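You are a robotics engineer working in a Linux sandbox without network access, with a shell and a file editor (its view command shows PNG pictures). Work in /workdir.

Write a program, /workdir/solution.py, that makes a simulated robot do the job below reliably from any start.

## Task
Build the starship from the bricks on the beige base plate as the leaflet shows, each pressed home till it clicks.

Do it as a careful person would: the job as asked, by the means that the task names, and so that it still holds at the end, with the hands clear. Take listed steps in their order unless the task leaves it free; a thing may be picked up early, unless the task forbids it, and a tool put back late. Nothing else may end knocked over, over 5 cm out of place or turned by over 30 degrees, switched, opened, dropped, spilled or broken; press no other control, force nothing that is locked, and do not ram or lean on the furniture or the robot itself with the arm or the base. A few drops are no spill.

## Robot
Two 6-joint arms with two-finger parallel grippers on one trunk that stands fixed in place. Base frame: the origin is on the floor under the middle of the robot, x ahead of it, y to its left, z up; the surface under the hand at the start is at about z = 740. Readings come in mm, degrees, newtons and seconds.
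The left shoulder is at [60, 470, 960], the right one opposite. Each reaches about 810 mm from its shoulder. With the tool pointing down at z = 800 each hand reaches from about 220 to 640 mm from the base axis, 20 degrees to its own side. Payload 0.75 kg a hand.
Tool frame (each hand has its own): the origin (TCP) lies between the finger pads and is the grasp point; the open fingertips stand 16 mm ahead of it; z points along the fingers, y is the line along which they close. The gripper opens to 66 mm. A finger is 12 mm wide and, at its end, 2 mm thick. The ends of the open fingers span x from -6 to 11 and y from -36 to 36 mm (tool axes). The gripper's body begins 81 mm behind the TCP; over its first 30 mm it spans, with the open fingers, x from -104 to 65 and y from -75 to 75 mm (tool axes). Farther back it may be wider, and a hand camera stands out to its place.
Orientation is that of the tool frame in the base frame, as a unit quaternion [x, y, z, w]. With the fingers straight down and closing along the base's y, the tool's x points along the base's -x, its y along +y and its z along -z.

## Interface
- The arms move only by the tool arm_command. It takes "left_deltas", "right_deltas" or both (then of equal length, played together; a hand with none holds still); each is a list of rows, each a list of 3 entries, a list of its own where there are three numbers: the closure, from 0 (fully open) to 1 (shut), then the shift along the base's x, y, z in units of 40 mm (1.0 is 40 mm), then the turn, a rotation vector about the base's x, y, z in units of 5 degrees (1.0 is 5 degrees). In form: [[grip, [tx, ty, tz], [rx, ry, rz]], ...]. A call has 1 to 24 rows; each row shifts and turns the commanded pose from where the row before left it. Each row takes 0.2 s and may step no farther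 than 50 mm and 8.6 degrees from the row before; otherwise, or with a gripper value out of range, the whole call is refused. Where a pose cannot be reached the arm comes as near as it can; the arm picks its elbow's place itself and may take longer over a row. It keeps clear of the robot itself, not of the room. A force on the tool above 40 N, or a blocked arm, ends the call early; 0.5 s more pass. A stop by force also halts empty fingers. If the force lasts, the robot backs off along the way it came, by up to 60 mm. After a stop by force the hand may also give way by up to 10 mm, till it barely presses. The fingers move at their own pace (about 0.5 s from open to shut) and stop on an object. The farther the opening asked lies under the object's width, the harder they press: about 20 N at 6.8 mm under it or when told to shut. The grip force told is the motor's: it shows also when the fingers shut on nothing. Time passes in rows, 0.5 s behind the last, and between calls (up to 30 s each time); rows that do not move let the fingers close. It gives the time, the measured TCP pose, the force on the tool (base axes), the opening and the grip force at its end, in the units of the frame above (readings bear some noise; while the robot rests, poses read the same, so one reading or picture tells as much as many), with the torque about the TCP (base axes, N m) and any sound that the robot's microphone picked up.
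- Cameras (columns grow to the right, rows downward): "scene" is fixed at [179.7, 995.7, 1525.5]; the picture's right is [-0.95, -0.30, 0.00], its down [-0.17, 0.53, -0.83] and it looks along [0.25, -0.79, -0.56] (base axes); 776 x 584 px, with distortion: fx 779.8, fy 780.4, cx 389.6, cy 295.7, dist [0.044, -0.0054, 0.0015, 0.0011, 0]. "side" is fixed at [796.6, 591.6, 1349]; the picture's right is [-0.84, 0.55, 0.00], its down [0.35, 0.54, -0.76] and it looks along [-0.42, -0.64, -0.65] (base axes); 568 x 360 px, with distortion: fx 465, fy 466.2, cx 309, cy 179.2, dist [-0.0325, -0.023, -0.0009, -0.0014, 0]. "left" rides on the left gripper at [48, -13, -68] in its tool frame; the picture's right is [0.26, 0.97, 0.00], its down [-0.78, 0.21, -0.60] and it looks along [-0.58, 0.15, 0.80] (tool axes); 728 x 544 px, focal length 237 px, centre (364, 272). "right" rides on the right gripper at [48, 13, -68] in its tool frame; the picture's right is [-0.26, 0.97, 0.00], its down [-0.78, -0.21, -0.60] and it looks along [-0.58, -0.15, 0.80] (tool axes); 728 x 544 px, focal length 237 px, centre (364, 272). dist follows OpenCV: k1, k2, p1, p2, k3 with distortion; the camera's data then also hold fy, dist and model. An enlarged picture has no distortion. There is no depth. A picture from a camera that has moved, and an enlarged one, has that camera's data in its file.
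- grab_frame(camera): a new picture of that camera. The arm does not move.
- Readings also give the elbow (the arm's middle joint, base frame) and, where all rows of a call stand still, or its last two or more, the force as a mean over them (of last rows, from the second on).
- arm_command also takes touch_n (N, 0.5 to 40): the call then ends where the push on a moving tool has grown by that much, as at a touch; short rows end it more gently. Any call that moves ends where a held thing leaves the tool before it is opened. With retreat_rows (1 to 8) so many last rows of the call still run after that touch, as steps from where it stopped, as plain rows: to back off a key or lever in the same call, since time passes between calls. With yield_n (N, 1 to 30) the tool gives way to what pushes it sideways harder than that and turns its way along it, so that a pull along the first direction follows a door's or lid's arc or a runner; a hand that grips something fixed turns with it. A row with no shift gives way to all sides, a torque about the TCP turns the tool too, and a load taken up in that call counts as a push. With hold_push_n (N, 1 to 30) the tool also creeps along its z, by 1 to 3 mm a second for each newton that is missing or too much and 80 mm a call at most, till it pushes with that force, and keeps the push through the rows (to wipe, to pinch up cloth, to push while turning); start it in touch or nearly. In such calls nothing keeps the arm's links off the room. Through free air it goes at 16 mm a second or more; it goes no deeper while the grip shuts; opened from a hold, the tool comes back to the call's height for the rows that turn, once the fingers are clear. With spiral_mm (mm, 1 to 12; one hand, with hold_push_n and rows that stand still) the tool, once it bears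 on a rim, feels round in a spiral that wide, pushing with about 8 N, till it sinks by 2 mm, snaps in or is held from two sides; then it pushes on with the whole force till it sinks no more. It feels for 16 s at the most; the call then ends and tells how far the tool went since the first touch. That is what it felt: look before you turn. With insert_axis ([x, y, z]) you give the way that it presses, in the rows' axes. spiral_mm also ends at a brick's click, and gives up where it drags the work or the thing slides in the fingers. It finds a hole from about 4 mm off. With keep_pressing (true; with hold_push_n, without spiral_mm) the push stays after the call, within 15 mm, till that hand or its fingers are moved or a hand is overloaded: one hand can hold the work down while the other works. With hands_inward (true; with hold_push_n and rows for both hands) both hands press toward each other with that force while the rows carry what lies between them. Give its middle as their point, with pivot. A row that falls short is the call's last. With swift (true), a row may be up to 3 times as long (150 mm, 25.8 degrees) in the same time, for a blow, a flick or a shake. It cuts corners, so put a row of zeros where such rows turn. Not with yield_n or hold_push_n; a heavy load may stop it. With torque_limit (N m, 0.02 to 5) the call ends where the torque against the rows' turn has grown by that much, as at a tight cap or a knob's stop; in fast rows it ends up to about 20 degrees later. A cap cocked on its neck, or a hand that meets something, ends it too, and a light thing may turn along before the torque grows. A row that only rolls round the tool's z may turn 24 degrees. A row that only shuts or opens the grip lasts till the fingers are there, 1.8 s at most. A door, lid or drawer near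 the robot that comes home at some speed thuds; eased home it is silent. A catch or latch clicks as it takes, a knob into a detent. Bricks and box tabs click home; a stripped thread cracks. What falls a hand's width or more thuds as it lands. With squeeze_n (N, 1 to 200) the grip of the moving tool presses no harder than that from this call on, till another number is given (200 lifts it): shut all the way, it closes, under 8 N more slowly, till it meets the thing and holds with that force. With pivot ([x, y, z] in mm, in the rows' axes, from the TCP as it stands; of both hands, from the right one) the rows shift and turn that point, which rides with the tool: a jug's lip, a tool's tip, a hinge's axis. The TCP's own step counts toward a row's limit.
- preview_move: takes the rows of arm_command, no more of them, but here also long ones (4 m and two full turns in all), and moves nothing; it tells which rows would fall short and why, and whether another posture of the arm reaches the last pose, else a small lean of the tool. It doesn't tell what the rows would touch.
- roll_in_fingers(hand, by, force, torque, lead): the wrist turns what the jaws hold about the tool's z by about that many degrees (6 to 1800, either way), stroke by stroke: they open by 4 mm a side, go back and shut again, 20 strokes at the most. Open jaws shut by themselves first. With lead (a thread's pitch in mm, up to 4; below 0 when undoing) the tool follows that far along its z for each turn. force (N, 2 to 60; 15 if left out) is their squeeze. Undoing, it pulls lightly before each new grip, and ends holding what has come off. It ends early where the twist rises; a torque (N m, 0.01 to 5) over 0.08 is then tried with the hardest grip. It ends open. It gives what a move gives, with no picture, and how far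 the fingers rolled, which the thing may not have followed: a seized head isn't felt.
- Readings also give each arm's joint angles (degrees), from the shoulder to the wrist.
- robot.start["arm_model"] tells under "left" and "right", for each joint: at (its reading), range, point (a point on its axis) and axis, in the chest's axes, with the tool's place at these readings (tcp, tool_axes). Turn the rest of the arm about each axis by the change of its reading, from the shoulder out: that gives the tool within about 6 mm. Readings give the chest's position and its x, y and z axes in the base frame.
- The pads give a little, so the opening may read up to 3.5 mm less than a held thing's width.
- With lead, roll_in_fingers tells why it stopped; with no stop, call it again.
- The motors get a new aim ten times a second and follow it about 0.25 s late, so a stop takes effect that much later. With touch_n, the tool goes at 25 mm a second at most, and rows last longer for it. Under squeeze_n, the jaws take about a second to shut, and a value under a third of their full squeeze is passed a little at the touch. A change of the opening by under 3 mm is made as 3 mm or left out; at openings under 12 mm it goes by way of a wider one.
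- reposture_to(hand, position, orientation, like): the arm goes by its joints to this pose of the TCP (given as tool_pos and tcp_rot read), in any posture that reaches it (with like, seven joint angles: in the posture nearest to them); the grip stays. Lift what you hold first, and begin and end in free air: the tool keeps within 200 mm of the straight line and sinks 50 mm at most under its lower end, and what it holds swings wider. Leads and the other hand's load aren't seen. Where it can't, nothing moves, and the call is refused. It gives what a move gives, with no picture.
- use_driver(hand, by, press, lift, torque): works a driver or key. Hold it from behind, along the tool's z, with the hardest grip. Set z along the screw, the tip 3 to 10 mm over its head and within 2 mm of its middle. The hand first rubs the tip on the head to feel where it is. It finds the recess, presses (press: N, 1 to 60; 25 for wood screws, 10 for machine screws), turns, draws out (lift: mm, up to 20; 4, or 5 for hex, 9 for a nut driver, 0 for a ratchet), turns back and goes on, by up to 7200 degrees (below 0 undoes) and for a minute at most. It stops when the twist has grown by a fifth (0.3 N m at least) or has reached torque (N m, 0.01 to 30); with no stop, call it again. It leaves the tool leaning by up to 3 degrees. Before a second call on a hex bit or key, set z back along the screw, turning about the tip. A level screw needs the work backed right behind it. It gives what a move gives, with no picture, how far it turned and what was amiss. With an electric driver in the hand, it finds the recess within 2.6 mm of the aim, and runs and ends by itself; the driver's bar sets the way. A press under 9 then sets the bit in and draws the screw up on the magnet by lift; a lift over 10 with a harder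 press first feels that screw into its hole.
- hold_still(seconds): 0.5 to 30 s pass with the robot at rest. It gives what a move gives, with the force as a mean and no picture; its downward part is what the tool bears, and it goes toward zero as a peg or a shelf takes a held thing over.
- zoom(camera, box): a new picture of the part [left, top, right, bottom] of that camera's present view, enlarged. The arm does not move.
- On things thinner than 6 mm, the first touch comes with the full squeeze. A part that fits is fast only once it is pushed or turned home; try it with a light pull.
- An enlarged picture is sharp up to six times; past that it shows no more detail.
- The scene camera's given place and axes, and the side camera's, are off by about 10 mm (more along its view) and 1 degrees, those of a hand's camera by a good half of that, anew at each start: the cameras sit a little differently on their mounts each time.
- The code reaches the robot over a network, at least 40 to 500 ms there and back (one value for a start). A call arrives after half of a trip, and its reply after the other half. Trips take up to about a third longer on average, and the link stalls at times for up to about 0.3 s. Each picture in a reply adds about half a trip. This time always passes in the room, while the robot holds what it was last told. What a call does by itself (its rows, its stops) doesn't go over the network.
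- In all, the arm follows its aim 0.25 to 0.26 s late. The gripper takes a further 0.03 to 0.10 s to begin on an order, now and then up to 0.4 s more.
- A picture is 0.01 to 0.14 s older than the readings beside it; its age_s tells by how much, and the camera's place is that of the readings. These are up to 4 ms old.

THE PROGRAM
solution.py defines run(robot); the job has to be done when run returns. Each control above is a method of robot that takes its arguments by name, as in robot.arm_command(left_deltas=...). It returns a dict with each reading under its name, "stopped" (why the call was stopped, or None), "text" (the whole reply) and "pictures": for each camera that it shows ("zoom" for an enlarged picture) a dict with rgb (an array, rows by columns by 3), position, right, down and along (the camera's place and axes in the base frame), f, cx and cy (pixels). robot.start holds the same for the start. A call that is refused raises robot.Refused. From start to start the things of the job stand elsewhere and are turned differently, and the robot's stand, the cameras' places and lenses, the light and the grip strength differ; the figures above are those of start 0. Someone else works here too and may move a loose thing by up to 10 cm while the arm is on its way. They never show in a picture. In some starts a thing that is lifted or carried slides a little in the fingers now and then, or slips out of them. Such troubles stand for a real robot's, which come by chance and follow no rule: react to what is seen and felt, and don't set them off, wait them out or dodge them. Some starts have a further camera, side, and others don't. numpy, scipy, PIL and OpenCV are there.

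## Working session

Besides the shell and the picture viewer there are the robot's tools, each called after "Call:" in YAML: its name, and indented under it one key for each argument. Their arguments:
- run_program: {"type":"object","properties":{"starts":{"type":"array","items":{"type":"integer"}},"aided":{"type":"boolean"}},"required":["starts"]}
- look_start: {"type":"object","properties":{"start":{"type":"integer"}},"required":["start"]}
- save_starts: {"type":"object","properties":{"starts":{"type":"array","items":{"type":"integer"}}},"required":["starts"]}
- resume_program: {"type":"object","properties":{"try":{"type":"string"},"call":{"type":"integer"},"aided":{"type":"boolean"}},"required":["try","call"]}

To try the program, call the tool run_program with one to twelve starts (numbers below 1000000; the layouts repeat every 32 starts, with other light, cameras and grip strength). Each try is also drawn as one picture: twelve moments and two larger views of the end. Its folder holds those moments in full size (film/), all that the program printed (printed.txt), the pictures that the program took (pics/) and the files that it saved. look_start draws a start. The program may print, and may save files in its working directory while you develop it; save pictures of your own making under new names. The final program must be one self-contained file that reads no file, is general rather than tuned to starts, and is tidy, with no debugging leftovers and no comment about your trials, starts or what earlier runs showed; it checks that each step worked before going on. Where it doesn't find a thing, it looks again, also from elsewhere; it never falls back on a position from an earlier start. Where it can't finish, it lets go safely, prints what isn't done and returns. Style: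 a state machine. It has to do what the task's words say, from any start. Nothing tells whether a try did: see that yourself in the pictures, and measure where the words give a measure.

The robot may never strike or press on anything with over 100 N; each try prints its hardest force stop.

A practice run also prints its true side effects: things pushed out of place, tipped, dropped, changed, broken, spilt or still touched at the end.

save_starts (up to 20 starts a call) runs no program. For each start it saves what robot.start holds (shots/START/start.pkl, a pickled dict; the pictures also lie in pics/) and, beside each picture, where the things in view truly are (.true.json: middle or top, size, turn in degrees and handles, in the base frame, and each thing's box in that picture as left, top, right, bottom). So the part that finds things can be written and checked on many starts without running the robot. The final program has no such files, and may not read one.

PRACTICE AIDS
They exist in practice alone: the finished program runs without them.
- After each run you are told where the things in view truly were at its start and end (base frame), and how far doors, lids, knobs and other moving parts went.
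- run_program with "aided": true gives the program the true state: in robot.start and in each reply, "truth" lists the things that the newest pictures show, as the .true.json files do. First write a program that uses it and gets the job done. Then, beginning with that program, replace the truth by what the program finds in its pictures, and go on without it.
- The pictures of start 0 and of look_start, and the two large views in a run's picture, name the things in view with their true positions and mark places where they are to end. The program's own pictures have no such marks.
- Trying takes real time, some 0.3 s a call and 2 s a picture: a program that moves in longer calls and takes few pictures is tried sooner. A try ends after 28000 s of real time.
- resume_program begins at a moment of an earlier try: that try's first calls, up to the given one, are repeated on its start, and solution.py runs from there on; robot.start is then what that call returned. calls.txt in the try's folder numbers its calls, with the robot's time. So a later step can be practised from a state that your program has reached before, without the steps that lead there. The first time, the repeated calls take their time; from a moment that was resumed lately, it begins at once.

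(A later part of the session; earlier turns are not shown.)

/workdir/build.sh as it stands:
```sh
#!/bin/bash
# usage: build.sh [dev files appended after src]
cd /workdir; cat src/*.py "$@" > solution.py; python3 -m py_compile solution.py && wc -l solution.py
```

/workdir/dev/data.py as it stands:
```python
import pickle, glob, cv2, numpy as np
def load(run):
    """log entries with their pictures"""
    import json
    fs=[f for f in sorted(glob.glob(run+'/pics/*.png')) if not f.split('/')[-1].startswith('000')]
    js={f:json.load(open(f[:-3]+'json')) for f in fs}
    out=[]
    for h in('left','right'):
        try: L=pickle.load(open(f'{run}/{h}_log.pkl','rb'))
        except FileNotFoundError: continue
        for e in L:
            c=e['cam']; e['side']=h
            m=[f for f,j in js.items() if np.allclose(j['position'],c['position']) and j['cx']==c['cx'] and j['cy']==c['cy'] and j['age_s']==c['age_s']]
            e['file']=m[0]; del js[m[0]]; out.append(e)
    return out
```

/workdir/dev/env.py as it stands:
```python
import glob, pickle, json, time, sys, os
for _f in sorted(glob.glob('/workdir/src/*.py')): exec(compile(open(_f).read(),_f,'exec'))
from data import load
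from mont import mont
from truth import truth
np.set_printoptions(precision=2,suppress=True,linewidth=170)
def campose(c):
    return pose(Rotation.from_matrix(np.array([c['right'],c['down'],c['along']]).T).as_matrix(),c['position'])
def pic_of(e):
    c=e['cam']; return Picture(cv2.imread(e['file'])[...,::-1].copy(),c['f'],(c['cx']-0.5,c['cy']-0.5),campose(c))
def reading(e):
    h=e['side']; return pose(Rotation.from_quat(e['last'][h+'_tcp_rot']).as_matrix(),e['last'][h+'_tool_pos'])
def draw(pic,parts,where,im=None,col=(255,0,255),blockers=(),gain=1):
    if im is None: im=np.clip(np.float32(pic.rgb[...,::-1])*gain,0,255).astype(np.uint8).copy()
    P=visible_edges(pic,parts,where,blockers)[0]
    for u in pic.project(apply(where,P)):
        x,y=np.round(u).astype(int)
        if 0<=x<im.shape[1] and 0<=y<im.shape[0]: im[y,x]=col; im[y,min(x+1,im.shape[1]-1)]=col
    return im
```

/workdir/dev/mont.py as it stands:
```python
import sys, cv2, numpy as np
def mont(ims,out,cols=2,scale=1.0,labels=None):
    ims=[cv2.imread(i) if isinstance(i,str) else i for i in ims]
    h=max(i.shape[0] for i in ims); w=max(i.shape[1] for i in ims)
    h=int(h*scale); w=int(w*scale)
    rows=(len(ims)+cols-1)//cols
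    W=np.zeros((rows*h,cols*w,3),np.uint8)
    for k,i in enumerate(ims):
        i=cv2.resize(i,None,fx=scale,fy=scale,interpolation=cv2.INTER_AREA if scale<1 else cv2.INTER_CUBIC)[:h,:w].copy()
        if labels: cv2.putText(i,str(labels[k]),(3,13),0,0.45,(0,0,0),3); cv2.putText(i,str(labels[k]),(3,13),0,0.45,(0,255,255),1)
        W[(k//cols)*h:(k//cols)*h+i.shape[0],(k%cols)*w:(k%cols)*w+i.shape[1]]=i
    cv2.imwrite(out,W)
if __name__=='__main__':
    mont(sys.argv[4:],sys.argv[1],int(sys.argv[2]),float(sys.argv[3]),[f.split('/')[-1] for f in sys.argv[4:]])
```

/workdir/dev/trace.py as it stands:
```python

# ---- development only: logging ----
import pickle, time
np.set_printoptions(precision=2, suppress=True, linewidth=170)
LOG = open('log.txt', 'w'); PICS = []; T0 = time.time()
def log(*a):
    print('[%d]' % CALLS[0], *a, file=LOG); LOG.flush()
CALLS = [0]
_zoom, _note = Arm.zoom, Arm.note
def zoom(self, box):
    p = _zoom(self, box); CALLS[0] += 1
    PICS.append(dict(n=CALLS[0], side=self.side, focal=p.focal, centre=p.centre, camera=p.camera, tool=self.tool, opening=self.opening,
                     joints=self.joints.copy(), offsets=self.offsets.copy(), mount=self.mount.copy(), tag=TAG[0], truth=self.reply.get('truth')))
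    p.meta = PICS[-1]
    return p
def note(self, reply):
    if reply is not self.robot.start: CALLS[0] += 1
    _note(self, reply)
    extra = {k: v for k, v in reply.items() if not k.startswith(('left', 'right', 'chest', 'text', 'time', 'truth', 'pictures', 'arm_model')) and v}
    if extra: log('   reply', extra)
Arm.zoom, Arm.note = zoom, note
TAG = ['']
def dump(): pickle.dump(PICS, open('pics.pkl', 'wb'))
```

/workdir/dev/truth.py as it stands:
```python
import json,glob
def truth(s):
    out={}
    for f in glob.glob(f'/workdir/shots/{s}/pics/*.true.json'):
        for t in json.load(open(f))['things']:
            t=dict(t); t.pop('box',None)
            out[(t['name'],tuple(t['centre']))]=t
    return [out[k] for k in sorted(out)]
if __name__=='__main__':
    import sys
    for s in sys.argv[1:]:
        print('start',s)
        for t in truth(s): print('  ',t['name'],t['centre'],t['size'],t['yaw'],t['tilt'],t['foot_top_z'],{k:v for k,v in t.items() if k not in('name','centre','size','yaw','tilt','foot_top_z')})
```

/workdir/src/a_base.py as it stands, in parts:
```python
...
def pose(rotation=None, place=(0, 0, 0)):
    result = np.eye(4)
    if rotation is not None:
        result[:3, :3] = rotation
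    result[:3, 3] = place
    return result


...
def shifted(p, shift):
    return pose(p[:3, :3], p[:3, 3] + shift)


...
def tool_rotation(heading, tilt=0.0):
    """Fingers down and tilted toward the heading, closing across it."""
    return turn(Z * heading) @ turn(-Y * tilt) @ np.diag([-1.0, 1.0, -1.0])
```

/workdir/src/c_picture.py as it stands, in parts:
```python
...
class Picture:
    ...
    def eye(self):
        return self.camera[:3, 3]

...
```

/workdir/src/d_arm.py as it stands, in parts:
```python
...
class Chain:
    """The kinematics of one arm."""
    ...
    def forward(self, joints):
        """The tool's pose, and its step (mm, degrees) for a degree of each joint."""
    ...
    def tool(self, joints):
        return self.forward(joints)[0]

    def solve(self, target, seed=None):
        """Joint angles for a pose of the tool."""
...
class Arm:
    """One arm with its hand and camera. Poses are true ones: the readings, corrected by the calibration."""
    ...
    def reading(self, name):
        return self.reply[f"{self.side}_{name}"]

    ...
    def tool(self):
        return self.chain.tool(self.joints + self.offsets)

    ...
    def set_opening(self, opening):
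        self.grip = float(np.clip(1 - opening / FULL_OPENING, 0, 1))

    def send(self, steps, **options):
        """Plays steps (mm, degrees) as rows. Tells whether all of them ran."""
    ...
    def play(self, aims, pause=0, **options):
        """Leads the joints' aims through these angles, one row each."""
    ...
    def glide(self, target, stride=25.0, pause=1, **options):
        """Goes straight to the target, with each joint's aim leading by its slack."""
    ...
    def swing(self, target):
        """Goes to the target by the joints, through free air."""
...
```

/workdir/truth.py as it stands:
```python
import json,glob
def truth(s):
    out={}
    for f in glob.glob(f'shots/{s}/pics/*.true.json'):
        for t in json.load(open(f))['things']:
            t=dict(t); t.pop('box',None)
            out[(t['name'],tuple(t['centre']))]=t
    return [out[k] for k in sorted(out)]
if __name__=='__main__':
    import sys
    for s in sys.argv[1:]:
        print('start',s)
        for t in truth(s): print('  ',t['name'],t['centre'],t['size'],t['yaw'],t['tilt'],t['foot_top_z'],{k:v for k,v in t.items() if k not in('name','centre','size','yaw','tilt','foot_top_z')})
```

```bash
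cd /workdir && for s in 6 13; do echo == $s; grep -v -E '^(left|right)_|view|^\[[0-9]+\] $' runs/008_start$s/log.txt | cut -c1-170 | sed -n '5,75p'; done
```

```text
== 6
[44] plate [468.31 -43.34 752.2 ] 1.6917574347960311 [462.0, -41.0, 751.0] 2.0
[44] ==== tilt 0
[47] brick dark grey two-by-four brick share 0.81 0.83 [ 7.68 -2.58 -2.43] tilt 0.6 t 0.1
[54]   settle [1.73 1.26 1.16 0.89 1.02 0.65] [-0.05  0.63 -0.04  0.05 -0.05  0.01]
[55]   gripped F [2.0, 2.6, -0.2] M [0.1, -0.12, -0.01] w 14.4 32.6 t 61.2
[59]   in hand 0.77 0.92 [ 0.18  0.67 -0.06 -0.56  0.04  0.16]
[59]   plate 0.78 0.79 [ 0.17 -0.38 -0.84  0.15 -0.19 -0.08] brick-cell [-1.16  2.38 35.29  0.65  0.42  0.05]
[60]   settle [0.94] [ 0.62  0.54  0.81  0.06 -0.18  0.03]
[61]   in hand 0.74 0.90 [-0.05 -0.02  0.06  0.23  0.44  0.08]
[61]   plate 0.81 0.96 [ 0.07 -0.29 -0.17  0.07  0.06  0.03] brick-cell [ 0.75  0.91  6.79 -0.21  0.16 -0.04]
[67]   settle [1.92 1.98 2.01 2.04 2.06 2.15 2.11] [ 1.03  1.54  2.15  0.13 -0.24 -0.05]
[67]   hover F [5.1, 4.3, -1.8] M [-0.03, -0.01, 0.03] w 14.4 33.1 t 72.8
[68]   in hand 0.74 0.89 [ 0.01 -0.01  0.01 -0.01 -0.2  -0.01]
[68]   plate 0.80 0.96 [-0.21 -0.13  0.3  -0.02 -0.   -0.  ] brick-cell [ 1.16  1.36  5.09  0.19 -0.4  -0.03]
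[69]   push [ 5.6   5.63  2.1   1.41 -1.72  0.09]
[69]   push F [-1.7, -1.0, 9.5] M [-0.26, 0.28, 0.05] w 14.4 33.2 t 75.3
[70]   push [ 6.68  6.59  1.01  1.69 -1.99  0.14]
[70]   push F [-3.2, -3.5, 14.3] M [-0.22, 0.13, 0.0] w 14.4 33.4 t 77.4
[71]   push [ 8.7   8.45  0.91  2.2  -2.48  0.14]
[71]   push F [-4.7, -4.2, 19.3] M [-0.36, 0.21, 0.01] w 14.8 33.1 t 79.6
[72]   push [12.16 11.99  0.61  2.96 -3.28  0.16]
[72]   push F [-10.3, -11.2, 29.6] M [-0.41, 0.29, 0.0] w 14.8 33.8 t 81.8
[73]   in hand 0.77 0.86 [ 0.01 -0.11 -0.31  2.39  3.53 -0.16]
[73]   plate 0.65 0.98 [ 6.96  7.28  1.69  1.96 -0.38  0.25] brick-cell [ 5.09  5.05  0.27 -1.34  0.64  0.09]
[74]   open [ 6.2   6.97 -1.46 -0.9   0.27  0.07]
[74]   open F [-2.3, -2.2, 29.9] M [-0.63, 0.28, -0.02] w 26.2 1.2 t 83.2
[76]   after 0.21 0.16 [ -3.96 -10.46   0.88  -0.91  -1.99  -1.29]
[77] ==== tilt 5
[80] brick dark grey two-by-four brick share 0.87 0.97 [ 4.02 -3.09 -2.13] tilt 0.5 t 0.1
[83]   settle [1.72 0.53] [-0.02 -0.47 -0.41 -0.12 -0.05  0.06]
[84]   gripped F [-1.1, -2.1, 3.4] M [0.1, -0.21, 0.0] w 14.4 32.9 t 93.8
[88]   in hand 0.77 0.84 [ 0.2   0.4  -0.16  0.45 -0.    0.25]
[88]   plate 0.15 0.23 [23.72  0.97  0.65  0.32 -2.14  0.54] brick-cell [-21.62   0.56  37.32  -0.78   2.14  -0.82]
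[95]   settle [1.58 2.08 1.83 2.38 2.26 1.83 1.15] [ 0.69 -0.01 -2.15 -0.03 -0.22  0.02]
[96]   in hand 0.76 0.88 [ 0.01  0.01  0.02 -0.28  0.42  0.01]
[96]   plate 0.13 0.16 [22.87  1.63  2.21  0.93 -0.27  0.8 ] brick-cell [-22.72  -0.19   3.01  -0.75   0.54  -0.72]
[102]   settle [22.84  2.54  3.23  3.68  4.46  4.46  4.46] [-3.5  -1.89 -4.61 -0.05  0.2   0.12]
[102]   hover F [-4.6, -3.7, 3.5] M [-0.01, -0.06, 0.01] w 14.4 33.1 t 112.9
[103]   in hand 0.72 0.79 [-0.21 -0.14  0.24  0.94  0.04  0.04]
[103]   plate 0.10 0.13 [24.02  0.72  5.33 -0.22 -4.41 -0.08] brick-cell [-27.67  -1.42  -1.7   -0.45   4.59  -0.12]
[104]    reply {'the right tool went since the first touch': [1.3, 0.3, -0.2]}
[104]   spiral [-26.02  -1.09  -2.3    0.02   3.93   1.82]
[104]   spiral F [6.5, 6.7, 10.8] M [-0.18, 0.18, 0.02] w 14.4 33.2 t 130.2
[104] time: 130.2
[105]   in hand 0.81 0.86 [ 0.04 -0.02 -0.09  0.53  1.33 -0.05]
[105]   plate 0.03 0.00 [26.49  0.9   4.37  0.14 -2.84 -0.22] brick-cell [-52.65  -0.73   1.02  -0.4    8.13   1.95]
[106]   open [-54.62  -1.04  -1.26  -0.65   8.41   1.88]
[106]   open F [-3.2, -4.7, 4.8] M [-0.01, -0.14, 0.04] w 25.5 0.0 t 131.7
[108]   after 0.19 0.08 [-29.95   4.94  -8.93  -1.18   3.07   4.55]
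[109] ==== tilt 25
[112] brick white two-by-three sloped brick share 0.77 0.74 [ 5.41 -3.4  -1.01] tilt 0.8 t 0.1
[120]   settle [1.73 1.84 1.7  1.71 1.73 1.73 1.76] [0.01 1.64 1.06 0.22 0.02 0.01]
[121]   gripped F [0.5, 1.8, 0.6] M [0.05, -0.11, -0.03] w 14.4 32.8 t 147.8
[125]   in hand 0.67 0.59 [0.05 0.19 0.08 0.59 1.39 0.35]
[125]   plate 0.09 0.12 [23.46  0.28  3.58 -0.66 -0.86  0.02] brick-cell [-25.29  -0.66  31.02   0.13   2.62  -0.73]
[127]   settle [3.61 0.66] [ 0.24  0.55  0.48  0.06 -0.02  0.09]
[128]   in hand 0.68 0.60 [ 0.06  0.04 -0.16  0.68  0.37  0.18]
[128]   plate 0.12 0.31 [ -5.01 -16.75  -3.64   0.16  -0.83   0.45] brick-cell [ 6.35 17.28  9.07 -0.67  1.22 -0.9 ]
[134]   settle [18.09  3.71  3.45  1.2   1.06  0.77  0.63] [-0.21 -0.37 -1.02 -0.05  0.09 -0.15]
[134]   hover F [5.8, 7.6, -3.7] M [-0.04, 0.09, -0.06] w 14.4 33.0 t 162.5
[135]   in hand 0.69 0.60 [ 0.25  0.08 -0.51 -0.24  0.98 -0.06]
[135]   plate 0.14 0.41 [-11.25 -14.3    0.44   1.15   2.95  -0.19] brick-cell [ 9.66 13.18 -1.42 -1.13 -1.77  0.51]
[136]   push [13.99 17.68 -3.09  0.37 -3.2   0.54]
[136]   push F [1.0, 0.7, 1.6] M [-0.07, 0.15, -0.11] w 14.4 33.0 t 165.2
[137]   push [ 14.53  17.12 -23.07   0.38  -3.98   1.18]
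[137]   push F [-5.0, -6.7, 11.5] M [-0.2, 0.16, -0.07] w 14.4 33.0 t 167.3
[138]   push [ 19.69  21.19 -23.99   1.2   -5.23   1.44]
[138]   push F [-6.9, -7.0, 19.2] M [-0.29, 0.14, -0.12] w 14.8 32.6 t 169.5
[139]   push [ 26.23  25.8  -24.91   2.14  -6.73   1.74]
[139]   push F [-9.7, -11.3, 27.4] M [-0.4, 0.13, -0.12] w 14.8 32.7 t 171.7
[140]   in hand 0.48 0.41 [-0.38 -0.24  0.53  2.83  3.48 -1.13]
== 13
[44] plate [467.95 -53.54 752.2 ] 78.60356592726951 [467.0, -60.0, 751.0] 78.0
[44] ==== tilt 0
[47] brick dark grey two-by-four brick share 0.80 0.83 [-1.05  4.06 -2.85] tilt 1.0 t 0.1
[49]   settle [0.24] [-0.14  0.06 -0.36  0.17 -0.02 -0.06]
[50]   gripped F [-2.1, -2.4, 4.4] M [-0.01, 0.01, -0.01] w 14.9 20.5 t 64.5
[54]   in hand 0.61 0.92 [-0.41 -0.01  0.4  -0.13  0.17 -0.11]
[54]   plate 0.71 0.62 [ 0.03  0.93 -0.9  -0.15 -0.33 -0.03] brick-cell [-0.5  -2.09 32.56  0.92  0.4   0.07]
[56]   settle [1.8  0.36] [ 0.27  0.03  0.63 -0.37  0.18  0.04]
[57]   in hand 0.58 0.91 [ 0.14  0.05 -0.21  0.03 -0.08  0.1 ]
[57]   plate 0.74 0.97 [ 0.14 -0.   -0.03  0.05  0.05 -0.  ] brick-cell [ 1.25 -2.26  6.9   0.05  0.34 -0.05]
[63]   settle [3.01 1.1  2.86 1.43 0.89 1.   0.93] [-0.55 -0.28 -1.67 -0.12  0.05  0.13]
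[63]   hover F [-3.0, -3.1, -2.1] M [0.09, -0.14, 0.0] w 14.9 21.0 t 80.6
[64]   in hand 0.52 0.85 [ 0.    0.02  0.03 -0.14 -0.04 -0.05]
[64]   plate 0.74 0.97 [-0.3  -0.17 -0.12  0.01 -0.    0.  ] brick-cell [ 0.83 -1.87  1.65  0.22  0.1   0.18]
[65]   push [ 4.7  -3.41  1.58 -0.74 -1.21  0.15]
[65]   push F [-5.3, -4.1, 7.8] M [-0.23, 0.19, 0.0] w 14.9 21.7 t 83.4
[66]   push [ 6.54 -4.98  1.29 -1.08 -1.66  0.14]
[66]   push F [-7.6, -7.1, 13.1] M [-0.32, 0.22, -0.03] w 14.9 21.0 t 85.7
[67]   push [ 9.56 -7.5   0.82 -1.63 -2.34  0.14]
[67]   push F [-8.9, -7.8, 20.5] M [-0.31, 0.31, -0.01] w 14.9 21.2 t 88.0
[68]   push [ 14.77 -11.1   -0.42  -2.51  -3.67   0.15]
[68]   push F [-9.5, -7.5, 28.6] M [-0.24, 0.44, 0.01] w 15.2 20.7 t 90.3
[69]   in hand 0.57 0.82 [ 0.11 -0.06 -2.89 -2.83  3.62  0.45]
[69]   plate 0.13 0.23 [-24.05   4.73  -1.75  -4.3    0.4   -0.  ] brick-cell [ 15.07 -37.59   2.67   0.84  -4.35  -0.26]
[70]   open [ 14.14 -39.73   3.02   0.53  -4.92  -0.65]
[70]   open F [-8.6, -9.6, 27.3] M [-0.06, 0.4, 0.06] w 26.7 0.0 t 92.2
[72]   after 0.23 0.23 [ 15.09 -37.29   2.64  -0.61  -5.41  -1.27]
[73] ==== tilt 0
[76] brick white two-by-three sloped brick share 0.71 0.72 [-0.15  5.11  2.18] tilt 1.3 t 0.1
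[78]   settle [0.47] [-0.09 -0.33  0.79  0.06  0.14 -0.31]
[79]   gripped F [-2.4, -1.4, 1.8] M [-0.01, 0.08, -0.07] w 14.9 20.8 t 103.5
[83]   in hand 0.58 0.58 [-0.46  0.5  -0.36  0.28 -0.27  0.15]
[83]   plate 0.55 0.62 [22.37 -5.28  2.06  3.62 -2.46 -1.72] brick-cell [ 6.04 20.67 33.19  1.31  3.99  1.9 ]
[87]   settle [1.7  1.13 1.07 0.98] [-0.58 -0.59 -0.63 -0.21  0.28 -0.17]
[88]   in hand 0.60 0.62 [-0.12  0.08  0.1   0.11 -0.55  0.15]
[88]   plate 0.63 0.64 [-0.29 -0.3  -0.25  1.44 -0.3   0.01] brick-cell [ 0.96 -1.78  6.14  0.12  1.17 -0.29]
[94]   settle [2.38 1.46 1.47 1.54 1.54 1.62 1.54] [ 0.48  1.04  2.31  0.25 -0.17  0.03]
[94]   hover F [1.3, -0.2, 7.0] M [-0.02, 0.0, -0.02] w 14.9 21.5 t 122.4
[95]   in hand 0.56 0.60 [ 0.03  0.01 -0.18  0.89 -0.07  0.43]
[95]   plate 0.67 0.79 [ 0.84  1.16 -0.08  0.05 -0.03  0.  ] brick-cell [ 0.91 -1.84  5.61 -0.96 -0.31 -0.34]
[96]    reply {'the right tool went since the first touch': [-1.6, -2.1, -0.9]}
[96]   spiral [-2.53  1.01  4.77 -1.36 -0.54 -0.83]
[96]   spiral F [-4.1, -3.7, 7.4] M [0.13, -0.23, 0.05] w 14.9 20.4 t 139.8
[96] time: 139.8
[97]   in hand 0.57 0.61 [-0.05 -0.01 -0.79 -0.2   0.11  0.06]
[97]   plate 0.17 0.12 [ 5.32 23.68  2.03  2.5  -0.57 -0.64] brick-cell [-25.17  -1.1    5.57  -1.1    2.15  -0.22]
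[98]   open [-26.12   1.19   5.6   -1.12   2.13  -0.24]
[98]   open F [0.0, 0.1, 0.8] M [-0.09, 0.07, -0.02] w 25.7 0.0 t 142.6
[100]   after 0.68 0.10 [-49.73  -1.91   7.71  -2.21   1.33   0.44]
[101] ==== tilt 0
[104] brick white two-by-four brick share 0.82 0.89 [ 3.48  8.08 -0.93] tilt 0.3 t 0.1
[107]   settle [1.96 0.66] [ 0.1   0.62 -0.19  0.02  0.02 -0.15]
[108]   gripped F [1.8, 1.3, -0.3] M [-0.05, 0.14, -0.01] w 14.9 21.5 t 154.2
[112]   in hand 0.67 0.83 [ 0.9   0.02  0.65 -0.49  0.93  0.31]
[112]   plate 0.16 0.28 [ 1.23  0.31 -1.37  1.25 -0.43 -0.08] brick-cell [ 0.43 -0.62 35.87  0.62  2.1  -0.19]
[117]   settle [1.19 1.42 1.32 1.23 0.78] [ 0.09  0.68 -0.69  0.02  0.05  0.22]
[118]   in hand 0.69 0.88 [-0.13 -0.07  0.3   0.11 -1.28 -0.04]
[118]   plate 0.16 0.24 [ 0.87  0.37 -2.02 -2.18 -0.02 -0.46] brick-cell [ 0.61 -1.55  6.54  0.55 -3.4   0.7 ]
[124]   settle [2.18 2.17 2.35 2.35 2.34 2.35 2.32] [ 2.08 -0.03  2.16  0.16 -0.29 -0.17]
[124]   hover F [4.7, 2.9, 6.5] M [-0.22, 0.24, -0.05] w 14.9 21.1 t 172.7
[125]   in hand 0.64 0.80 [ 0.03 -0.02 -0.12 -0.19  0.88 -0.05]
[125]   plate 0.16 0.22 [ 0.76  0.23  0.    0.09  0.07 -0.57] brick-cell [ 1.03 -3.5   5.34 -0.09  0.7   0.47]
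[126]   push [ 0.01 -1.54  5.14 -0.11  0.68  0.46]
[126]   push F [3.8, 3.2, 6.9] M [-0.16, 0.19, 0.04] w 14.9 20.9 t 175.5
[127]   push [ 1.2  -2.02  4.7  -0.3   0.38  0.51]
[127]   push F [-1.9, -2.8, 13.0] M [-0.17, 0.21, 0.01] w 14.9 21.0 t 177.9
[128]   push [ 3.49 -2.88  4.4  -0.57 -0.16  0.53]
[128]   push F [-7.6, -9.4, 20.6] M [-0.2, 0.21, 0.02] w 14.9 21.0 t 180.2
[129]   push [ 9.07 -5.42  3.87 -1.26 -1.53  0.55]
[129]   push F [-8.8, -11.4, 29.2] M [-0.26, 0.3, -0.02] w 14.9 20.8 t 182.6
[130]   in hand 0.57 0.73 [ 0.21  0.11 -1.06 -1.4   2.21 -0.23]
```

```bash
cd /workdir && cat > dev/exp2.py <<'E'

def run(robot):
    a = Arm(robot, 'right'); D = []
    def rec(tag): D.append((tag, a.aim.copy(), a.joints.copy(), np.r_[a.reading('force'), a.reading('ft_torque')], a.reply['time'], a.reply.get('right_mean force')))
    a.slack.learn = lambda *x: None
    a.swing(pose(tool_rotation(45, 10), [460, -60, 850])); rec('swing')
    c0 = a.aim.copy(); w = np.array([.5, 1.5, 1, 1, 1, 1])
    for o in list(np.arange(1, 21) * .1) + list(2 - np.arange(1, 26) * .1):
        a.play([c0 + o * w]); rec('small')
    for n in (1, 5):
        for k in range(6):
            o = 2.0 * (1 if k % 2 == 0 else -1) + 0.13 * k; c = a.aim.copy()
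            a.play([c + (c0 + o * w - c) * (i + 1) / n for i in range(n)], pause=1); rec('big%d' % n)
    for k in range(6):
        o = 0.27 * k; amp = np.array([.3, 1.2, .6, .5, .5, .5])
        a.play([c0 + o * w + amp * s for s in (1.3, -1.15, 1, -.85, .7, -.55, .4, -.25, 0)], pause=1); rec('dither')
    # stiffness: shut fingers on the bare table
    a.set_opening(0); T = pose(tool_rotation(0, 0), [330, -520, 830]); a.swing(T); a.glide(shifted(T, [0, 0, -62])); rec('above')
    base = a.chain.tool(a.aim)
    for d in ([0, 0, -20], [0, 0, -30], [-4, 0, -45], [-8, 0, -60], [-8, 8, -60], [-8, -8, -60], [-16, 0, -60], [-2, 0, -60], [-8, 0, -45], [-4, 0, -30], [0, 0, 20]):
        c = a.aim.copy(); c1 = a.chain.solve(shifted(base, d), c)
        ok = a.play([c + (c1 - c) * (i + 1) / 3 for i in range(3)], pause=4); rec('press' if ok else 'stop')
        if not ok: break
    a.send([[0, 0, 30, 0, 0, 0]] * 3)
    pickle.dump(D, open('ident.pkl', 'wb'))
E
./build.sh dev/trace.py dev/exp2.py
```

```text
893 solution.py
```

Call:
run_program:
  starts: [0,7,10]

```text
start 0: the program ran to its end; ended at 86 s after 69 calls; force stops 1, the hardest at 52 N; side effects: none; picture: runs/009_start0/film.png
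truly, at the start (base frame, mm): beige base plate middle [450.0, 104.0, 751.0], turned 63.0 degrees; dark grey two-by-four brick middle [354.0, -260.0, 755.0], turned -74.0 degrees; dark grey two-by-four brick middle [499.0, -225.0, 755.0], turned 4.0 degrees; white two-by-three sloped brick middle [582.0, -1.0, 755.0], turned -33.0 degrees; white two-by-four brick middle [325.0, 52.0, 751.0], turned 133.0 degrees; white two-by-four brick middle [303.0, -51.0, 746.0], turned 133.0 degrees; red two-by-two sloped brick middle [432.0, 213.0, 755.0], turned 6.0 degrees; red two-by-two sloped brick middle [335.0, -333.0, 746.0], turned 66.0 degrees; grey two-by-six brick middle [548.0, -109.0, 755.0], turned -44.0 degrees; grey two-by-six brick middle [483.0, 220.0, 755.0], turned 87.0 degrees; black two-by-two brick middle [427.0, 271.0, 755.0], turned -90.0 degrees; white two-by-three brick middle [283.0, -154.0, 746.0], turned 157.0 degrees; white two-by-two sloped brick middle [472.0, -32.0, 755.0], turned 172.0 degrees; black round brick middle [468.0, -151.0, 755.0], turned 102.0 degrees; black round brick middle [458.0, 268.0, 755.0], turned 19.0 degrees; red two-by-four brick middle [304.0, 151.0, 746.0], turned -113.0 degrees
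truly, at the end (base frame, mm): beige base plate middle [450.0, 104.0, 751.0], turned 63.0 degrees; dark grey two-by-four brick middle [354.0, -260.0, 755.0], turned -74.0 degrees; dark grey two-by-four brick middle [499.0, -225.0, 755.0], turned 4.0 degrees; white two-by-three sloped brick middle [582.0, -1.0, 755.0], turned -33.0 degrees; white two-by-four brick middle [325.0, 52.0, 751.0], turned 133.0 degrees; white two-by-four brick middle [303.0, -51.0, 746.0], turned 133.0 degrees; red two-by-two sloped brick middle [432.0, 213.0, 755.0], turned 6.0 degrees; red two-by-two sloped brick middle [335.0, -333.0, 746.0], turned 66.0 degrees; grey two-by-six brick middle [548.0, -109.0, 755.0], turned -44.0 degrees; grey two-by-six brick middle [483.0, 220.0, 755.0], turned 87.0 degrees; black two-by-two brick middle [427.0, 271.0, 755.0], turned -90.0 degrees; white two-by-three brick middle [283.0, -154.0, 746.0], turned 157.0 degrees; white two-by-two sloped brick middle [472.0, -32.0, 755.0], turned 172.0 degrees; black round brick middle [468.0, -151.0, 755.0], turned 102.0 degrees; black round brick middle [458.0, 268.0, 755.0], turned 19.0 degrees; red two-by-four brick middle [304.0, 151.0, 746.0], turned -113.0 degrees

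start 7: the program ran to its end; ended at 85 s after 68 calls; force stops 1, the hardest at 43 N; side effects: none; picture: runs/009_start7/film.png
truly, at the start (base frame, mm): beige base plate middle [462.0, -40.0, 751.0], turned -88.0 degrees; dark grey two-by-four brick middle [293.0, 98.0, 746.0], turned -68.0 degrees; dark grey two-by-four brick middle [482.0, 48.0, 755.0], turned -172.0 degrees; white two-by-three sloped brick middle [523.0, -229.0, 755.0], turned -148.0 degrees; white two-by-four brick middle [586.0, -395.0, 746.0], turned 37.0 degrees; white two-by-four brick middle [350.0, -77.0, 755.0], turned -169.0 degrees; red two-by-two sloped brick middle [449.0, 121.0, 755.0], turned 10.0 degrees; red two-by-two sloped brick middle [377.0, -21.0, 755.0], turned -19.0 degrees; grey two-by-six brick middle [516.0, -426.0, 746.0], turned -175.0 degrees; grey two-by-six brick middle [483.0, 120.0, 755.0], turned 87.0 degrees; black two-by-two brick middle [415.0, 162.0, 755.0], turned -124.0 degrees; white two-by-three brick middle [346.0, -133.0, 755.0], turned 18.0 degrees; white two-by-two sloped brick middle [487.0, 356.0, 746.0], turned 112.0 degrees; black round brick middle [460.0, -281.0, 755.0], turned 156.0 degrees; black round brick middle [480.0, 188.0, 755.0], turned 95.0 degrees; red two-by-four brick middle [422.0, 352.0, 746.0], turned 6.0 degrees
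truly, at the end (base frame, mm): beige base plate middle [462.0, -40.0, 751.0], turned -88.0 degrees; dark grey two-by-four brick middle [293.0, 98.0, 746.0], turned -68.0 degrees; dark grey two-by-four brick middle [482.0, 48.0, 755.0], turned -172.0 degrees; white two-by-three sloped brick middle [523.0, -229.0, 755.0], turned -148.0 degrees; white two-by-four brick middle [586.0, -395.0, 746.0], turned 37.0 degrees; white two-by-four brick middle [350.0, -77.0, 755.0], turned -169.0 degrees; red two-by-two sloped brick middle [449.0, 121.0, 755.0], turned 10.0 degrees; red two-by-two sloped brick middle [377.0, -21.0, 755.0], turned -19.0 degrees; grey two-by-six brick middle [516.0, -426.0, 746.0], turned -175.0 degrees; grey two-by-six brick middle [483.0, 120.0, 755.0], turned 87.0 degrees; black two-by-two brick middle [415.0, 162.0, 755.0], turned -124.0 degrees; white two-by-three brick middle [346.0, -133.0, 755.0], turned 18.0 degrees; white two-by-two sloped brick middle [487.0, 356.0, 746.0], turned 112.0 degrees; black round brick middle [460.0, -281.0, 755.0], turned 156.0 degrees; black round brick middle [480.0, 188.0, 755.0], turned 95.0 degrees; red two-by-four brick middle [422.0, 352.0, 746.0], turned 6.0 degrees

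start 10: the program ran to its end; ended at 93 s after 69 calls; force stops 1, the hardest at 52 N; side effects: none; picture: runs/009_start10/film.png
truly, at the start (base frame, mm): beige base plate middle [506.0, -75.0, 751.0], turned -87.0 degrees; dark grey two-by-four brick middle [602.0, -111.0, 755.0], turned 97.0 degrees; dark grey two-by-four brick middle [555.0, -375.0, 755.0], turned 20.0 degrees; white two-by-three sloped brick middle [323.0, 8.0, 746.0], turned 96.0 degrees; white two-by-four brick middle [515.0, -232.0, 755.0], turned -34.0 degrees; white two-by-four brick middle [285.0, -113.0, 746.0], turned -169.0 degrees; red two-by-two sloped brick middle [429.0, 74.0, 755.0], turned -92.0 degrees; red two-by-two sloped brick middle [548.0, -327.0, 755.0], turned 172.0 degrees; grey two-by-six brick middle [308.0, -60.0, 746.0], turned 55.0 degrees; grey two-by-six brick middle [483.0, 70.0, 755.0], turned 87.0 degrees; black two-by-two brick middle [427.0, 112.0, 755.0], turned -52.0 degrees; white two-by-three brick middle [288.0, -333.0, 746.0], turned 30.0 degrees; white two-by-two sloped brick middle [407.0, -151.0, 755.0], turned 37.0 degrees; black round brick middle [321.0, -421.0, 746.0], turned 77.0 degrees; black round brick middle [480.0, 138.0, 755.0], turned 95.0 degrees; red two-by-four brick middle [377.0, -24.0, 755.0], turned 59.0 degrees
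truly, at the end (base frame, mm): beige base plate middle [506.0, -75.0, 751.0], turned -87.0 degrees; dark grey two-by-four brick middle [602.0, -111.0, 755.0], turned 97.0 degrees; dark grey two-by-four brick middle [555.0, -375.0, 755.0], turned 20.0 degrees; white two-by-three sloped brick middle [323.0, 8.0, 746.0], turned 96.0 degrees; white two-by-four brick middle [515.0, -232.0, 755.0], turned -34.0 degrees; white two-by-four brick middle [285.0, -113.0, 746.0], turned -169.0 degrees; red two-by-two sloped brick middle [429.0, 74.0, 755.0], turned -92.0 degrees; red two-by-two sloped brick middle [548.0, -327.0, 755.0], turned 172.0 degrees; grey two-by-six brick middle [308.0, -60.0, 746.0], turned 55.0 degrees; grey two-by-six brick middle [483.0, 70.0, 755.0], turned 87.0 degrees; black two-by-two brick middle [427.0, 112.0, 755.0], turned -52.0 degrees; white two-by-three brick middle [288.0, -333.0, 746.0], turned 30.0 degrees; white two-by-two sloped brick middle [407.0, -151.0, 755.0], turned 37.0 degrees; black round brick middle [321.0, -421.0, 746.0], turned 77.0 degrees; black round brick middle [480.0, 138.0, 755.0], turned 95.0 degrees; red two-by-four brick middle [377.0, -24.0, 755.0], turned 59.0 degrees
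```

```bash
cd /workdir && cat > /tmp/v.py <<'E'
import sys; sys.path.insert(0,'/workdir/dev')
from env import *
try:
    import matplotlib; matplotlib.use('Agg'); import matplotlib.pyplot as plt
except Exception as e: print(e); plt=None
W=np.full((900,1500,3),255,np.uint8)
for r,s in enumerate((0,7,10)):
    D=pickle.load(open(f'/workdir/runs/009_start{s}/ident.pkl','rb')); c=Chain(pickle.load(open(f'/workdir/shots/{s}/start.pkl','rb')),'right')
    S=[d for d in D if d[0] in('swing','small')]; C=np.array([d[1] for d in S]); Q=np.array([d[2] for d in S])
    for j in range(6):
        x=(C[:,j]-C[0,j]); y=Q[:,j]-Q[0,j]; sc=60/[.5,1.5,1,1,1,1][j]
        P=np.int32(np.c_[j*250+70+x*sc,r*300+230-y*sc])
        cv2.polylines(W,[P[:21]],False,(0,0,255),1,cv2.LINE_AA); cv2.polylines(W,[P[20:]],False,(255,0,0),1,cv2.LINE_AA)
        for p in P: cv2.circle(W,tuple(p.tolist()),2,(0,0,0),-1)
    for tag in('big1','big5'):
        E=np.array([d[1]-d[2] for d in D if d[0]==tag]); print(s,tag,'up',E[::2].mean(0),E[::2].std(0),'down',E[1::2].mean(0),E[1::2].std(0))
    E=np.array([d[1]-d[2] for d in D if d[0]=='dither']); print(s,'dither',E.mean(0),E.std(0))
    for d in D:
        if d[0] in('above','press','stop'):
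            T,J=c.forward(d[2]); Jr=J.copy(); Jr[:3]*=180/np.pi/1000
            print('  ',d[0],'c-q',d[1]-d[2],'tau',Jr.T@d[3],'F',d[3][:3],T[:3,3])
cv2.imwrite('/tmp/a.png',W)
E
python3 /tmp/v.py
```

```text
No module named 'matplotlib'
0 big1 up [ 0.09  0.05 -0.73  0.06  0.54  0.17] [0.11 0.05 0.15 0.13 0.12 0.09] down [-0.05 -2.14 -1.   -0.12 -0.11 -0.08] [0.06 0.18 0.29 0.07 0.2  0.22]
0 big5 up [-0.11 -0.24 -0.34  0.13  0.11 -0.06] [0.14 0.15 0.23 0.04 0.16 0.06] down [-0.1  -1.85 -1.41 -0.2  -0.15 -0.25] [0.22 0.11 0.27 0.18 0.37 0.37]
0 dither [ 0.02 -1.13 -0.7   0.    0.22  0.02] [0.08 0.31 0.43 0.1  0.26 0.16]
   above c-q [-0.09  0.22 -0.13  0.38 -0.44 -0.41] tau [ 0.1  -0.66 -0.47 -0.04  0.05 -0.04] F [0.6 0.1 2.6] [ 331.8  -521.3   770.78]
   press c-q [ 0.    1.18 -0.25  0.35 -1.25 -0.17] tau [-0.31 -7.99 -0.24 -0.06  2.2   0.04] F [-8.3  0.6 37.2] [ 331.51 -521.6   755.19]
   stop c-q [ 0.  -1.1 -0.6  0.   0.   0. ] tau [ 0.07 -0.19  0.1   0.05  0.11  0.02] F [-0.4  0.4  1.1] [ 332.   -522.61  756.18]
7 big1 up [ 0.05 -0.37 -0.25  0.23  0.06  0.08] [0.13 0.17 0.05 0.19 0.18 0.09] down [-0.14 -1.88 -1.41 -0.09  0.04 -0.19] [0.11 0.24 0.55 0.04 0.46 0.23]
7 big5 up [-0.07 -0.36 -0.53  0.14  0.31 -0.14] [0.08 0.05 0.32 0.18 0.22 0.13] down [-0.22 -2.02 -1.14 -0.26 -0.02 -0.36] [0.04 0.14 0.31 0.08 0.25 0.05]
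7 dither [-0.09 -0.97 -0.7   0.04  0.07 -0.06] [0.06 0.17 0.36 0.09 0.18 0.03]
   above c-q [-0.01 -0.33 -0.02 -0.3   0.11  0.39] tau [-0.35 -0.54 -0.4  -0.05  0.03  0.04] F [ 0.3 -1.2  2.1] [ 333.  -520.2  768.4]
   stop c-q [ 0.  -1.1 -0.6  0.   0.   0. ] tau [-0.09 -0.41 -0.28 -0.04 -0.03 -0.01] F [ 0.2 -0.4  1.4] [ 334.01 -521.3   756.61]
10 big1 up [-0.06 -0.39 -0.06  0.18  0.14 -0.  ] [0.02 0.17 0.31 0.11 0.21 0.07] down [-0.08 -1.97 -1.06 -0.16  0.07 -0.19] [0.1  0.02 0.17 0.07 0.08 0.05]
10 big5 up [-0.03 -0.23 -0.52  0.2   0.33 -0.03] [0.06 0.1  0.1  0.05 0.04 0.14] down [-0.14 -2.32 -0.77  0.02 -0.26 -0.19] [0.08 0.04 0.11 0.08 0.05 0.21]
10 dither [-0.09 -1.01 -0.66  0.06  0.19 -0.13] [0.05 0.12 0.14 0.08 0.22 0.1 ]
   above c-q [-0.16 -0.04 -0.07  0.3   0.07 -0.31] tau [-0.19 -0.51 -0.33 -0.09  0.04 -0.02] F [ 0.2 -0.8  2. ] [ 333.3  -521.11  769.7 ]
   press c-q [-0.1   1.01 -0.14  0.23 -0.95 -0.18] tau [-0.06 -8.05 -0.1   0.    2.05  0.01] F [-9.   1.5 36.9] [ 332.9  -521.2   754.61]
   stop c-q [ 0.  -1.1 -0.6  0.   0.   0. ] tau [-0.65 -2.55 -1.   -0.16  0.14  0.01] F [-0.8 -2.2  9.8] [ 332.51 -521.79  755.47]
```

View /tmp/a.png

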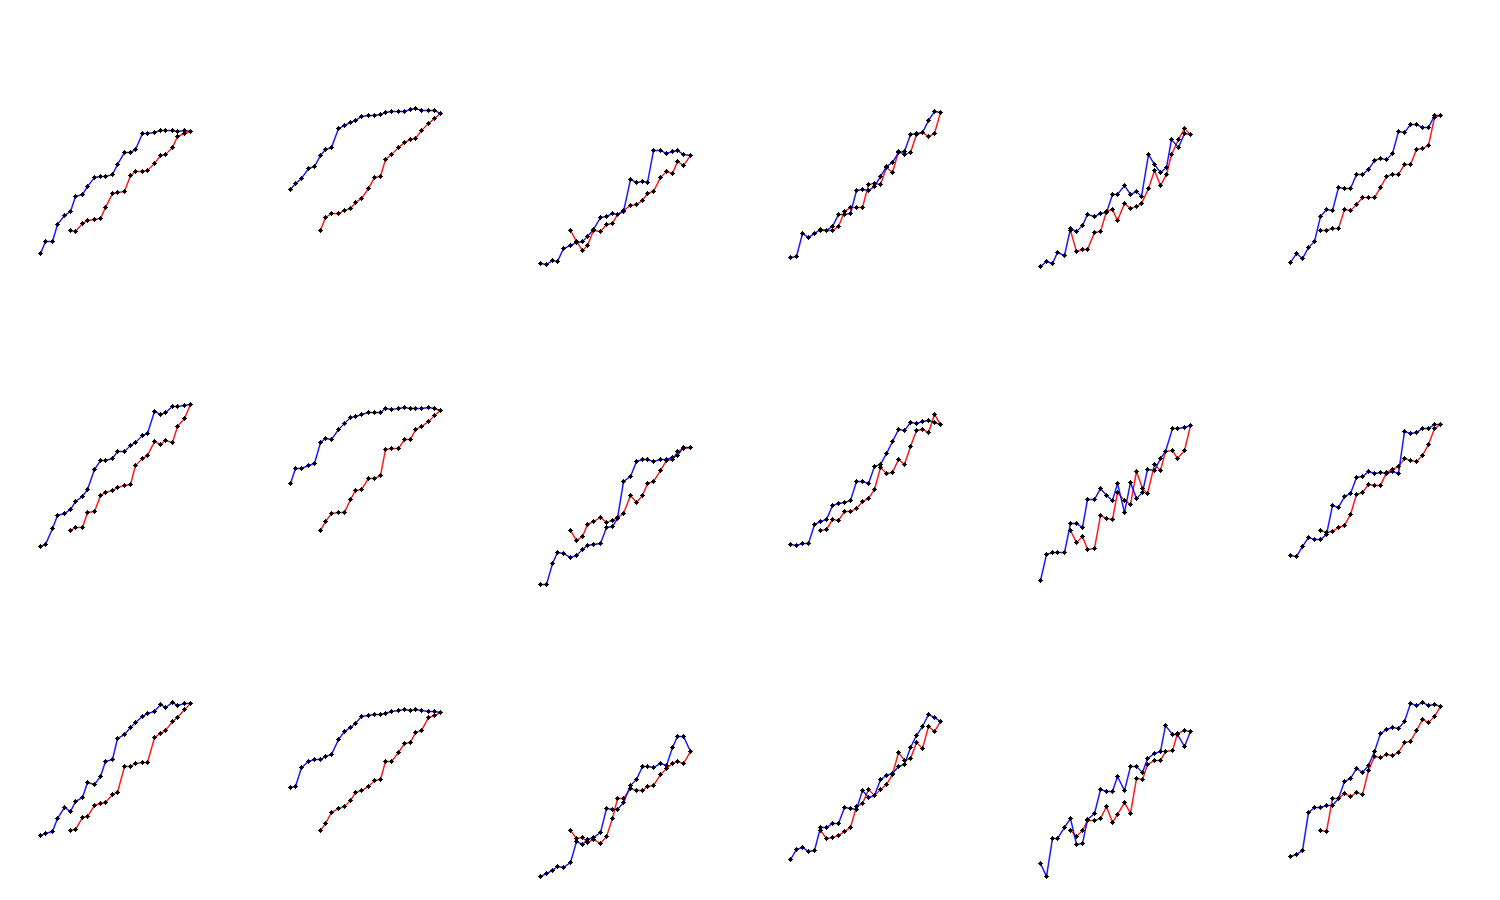

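```bash
cd /workdir && cat > dev/exp2.py <<'E'

def run(robot):
    a = Arm(robot, 'right'); D = []
    def rec(tag): D.append((tag, a.aim.copy(), a.joints.copy(), np.r_[a.reading('force'), a.reading('ft_torque')], a.reply['time'], a.reply.get('right_mean force')))
    a.slack.learn = lambda *x: None
    a.swing(pose(tool_rotation(45, 10), [460, -60, 850])); rec('swing')
    c0 = a.aim.copy(); w = np.array([.5, 1.5, 1, 1, 1, 1]); E = np.eye(6)
    for k in range(10): a.play([c0 + w * (1 if k % 2 == 0 else -1)], pause=1); rec('AB')
    for k in range(6): a.play([a.aim]); rec('zero')
    for k in range(8): a.play([a.aim + 0.002 * w]); rec('tiny')
    for j in (5, 1, 0, 4):
        for k in range(8): a.play([a.aim + 0.25 * E[j] * w]); rec('j%d' % j)
    for k in range(6): c = a.aim.copy(); a.play([c + w * (i + 1) / 20 for i in range(20)]); rec('slow')
    for k in range(6): a.last = None; a.note(robot.hold_still(seconds=1)); rec('still')
    a.set_opening(0); T = pose(tool_rotation(0, 0), [590, -560, 830]); a.swing(T); a.glide(shifted(T, [0, 0, -45])); rec('above')
    a.glide(shifted(a.tool, [0, 0, -50]), stride=3, pause=0, touch_n=6); rec('touch')
    for k in range(2): a.play([a.aim], pause=2); rec('rest')
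    for j, d, n in ((1, .4, 4), (2, .4, 3), (1, .4, 3), (2, .4, 3), (4, .4, 2), (4, -.4, 4), (4, .4, 2), (3, .7, 3), (3, -.7, 3), (0, .3, 3), (0, -.3, 3)):
        for k in range(n):
            ok = a.play([a.aim + d * E[j]], pause=3); rec('p%d' % j if ok else 'stop')
            if not ok: break
        if not ok: break
    a.send([[0, 0, 30, 0, 0, 0]] * 3)
    pickle.dump(D, open('ident.pkl', 'wb'))
E
./build.sh dev/trace.py dev/exp2.py; cat > /tmp/v.py <<'E'
import sys; sys.path.insert(0,'/workdir/dev')
from env import *
for f in sys.argv[1:]:
    s=int(f.split('start')[1]); D=pickle.load(open(f+'/ident.pkl','rb')); c=Chain(pickle.load(open(f'/workdir/shots/{s}/start.pkl','rb')),'right')
    for p,d in zip(D,D[1:]):
        T,J=c.forward(d[2]); Jr=J.copy(); Jr[:3]*=180/np.pi/1000
        if d[0][0] in 'pr' or d[0] in('above','touch','stop'): print(d[0],'c-q',d[1]-d[2],'tau',Jr.T@d[3],'F',d[3][:3],T[:3,3])
        else: print(d[0],'c-q',d[1]-d[2],'dq',d[2]-p[2])
E
```

```text
892 solution.py
```

Call:
run_program:
  starts: [0]
  aided: true

```text
start 0: the program ran to its end; ended at 153 s after 108 calls; force stops 0; side effects: none; picture: runs/010_start0/film.png
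truly, at the start (base frame, mm): beige base plate middle [450.0, 104.0, 751.0], turned 63.0 degrees; dark grey two-by-four brick middle [354.0, -260.0, 755.0], turned -74.0 degrees; dark grey two-by-four brick middle [499.0, -225.0, 755.0], turned 4.0 degrees; white two-by-three sloped brick middle [582.0, -1.0, 755.0], turned -33.0 degrees; white two-by-four brick middle [325.0, 52.0, 751.0], turned 133.0 degrees; white two-by-four brick middle [303.0, -51.0, 746.0], turned 133.0 degrees; red two-by-two sloped brick middle [432.0, 213.0, 755.0], turned 6.0 degrees; red two-by-two sloped brick middle [335.0, -333.0, 746.0], turned 66.0 degrees; grey two-by-six brick middle [548.0, -109.0, 755.0], turned -44.0 degrees; grey two-by-six brick middle [483.0, 220.0, 755.0], turned 87.0 degrees; black two-by-two brick middle [427.0, 271.0, 755.0], turned -90.0 degrees; white two-by-three brick middle [283.0, -154.0, 746.0], turned 157.0 degrees; white two-by-two sloped brick middle [472.0, -32.0, 755.0], turned 172.0 degrees; black round brick middle [468.0, -151.0, 755.0], turned 102.0 degrees; black round brick middle [458.0, 268.0, 755.0], turned 19.0 degrees; red two-by-four brick middle [304.0, 151.0, 746.0], turned -113.0 degrees
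truly, at the end (base frame, mm): beige base plate middle [504.0, 28.0, 751.0], turned 70.0 degrees; dark grey two-by-four brick middle [394.0, -349.0, 746.0], turned 174.0 degrees; dark grey two-by-four brick middle [588.0, -295.0, 755.0], turned 10.0 degrees; white two-by-three sloped brick middle [647.0, -61.0, 755.0], turned -26.0 degrees; white two-by-four brick middle [327.0, 49.0, 746.0], turned 123.0 degrees; white two-by-four brick middle [303.0, -51.0, 746.0], turned 133.0 degrees; red two-by-two sloped brick middle [473.0, 134.0, 755.0], turned 12.0 degrees; red two-by-two sloped brick middle [335.0, -333.0, 746.0], turned 66.0 degrees; grey two-by-six brick middle [626.0, -173.0, 755.0], turned -37.0 degrees; grey two-by-six brick middle [523.0, 147.0, 755.0], turned 94.0 degrees; black two-by-two brick middle [462.0, 192.0, 755.0], turned -84.0 degrees; white two-by-three brick middle [283.0, -154.0, 746.0], turned 157.0 degrees; white two-by-two sloped brick middle [541.0, -106.0, 755.0], turned 178.0 degrees; black round brick middle [548.0, -224.0, 755.0], turned 109.0 degrees; black round brick middle [493.0, 192.0, 755.0], turned 25.0 degrees; red two-by-four brick middle [304.0, 151.0, 746.0], turned -113.0 degrees
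```

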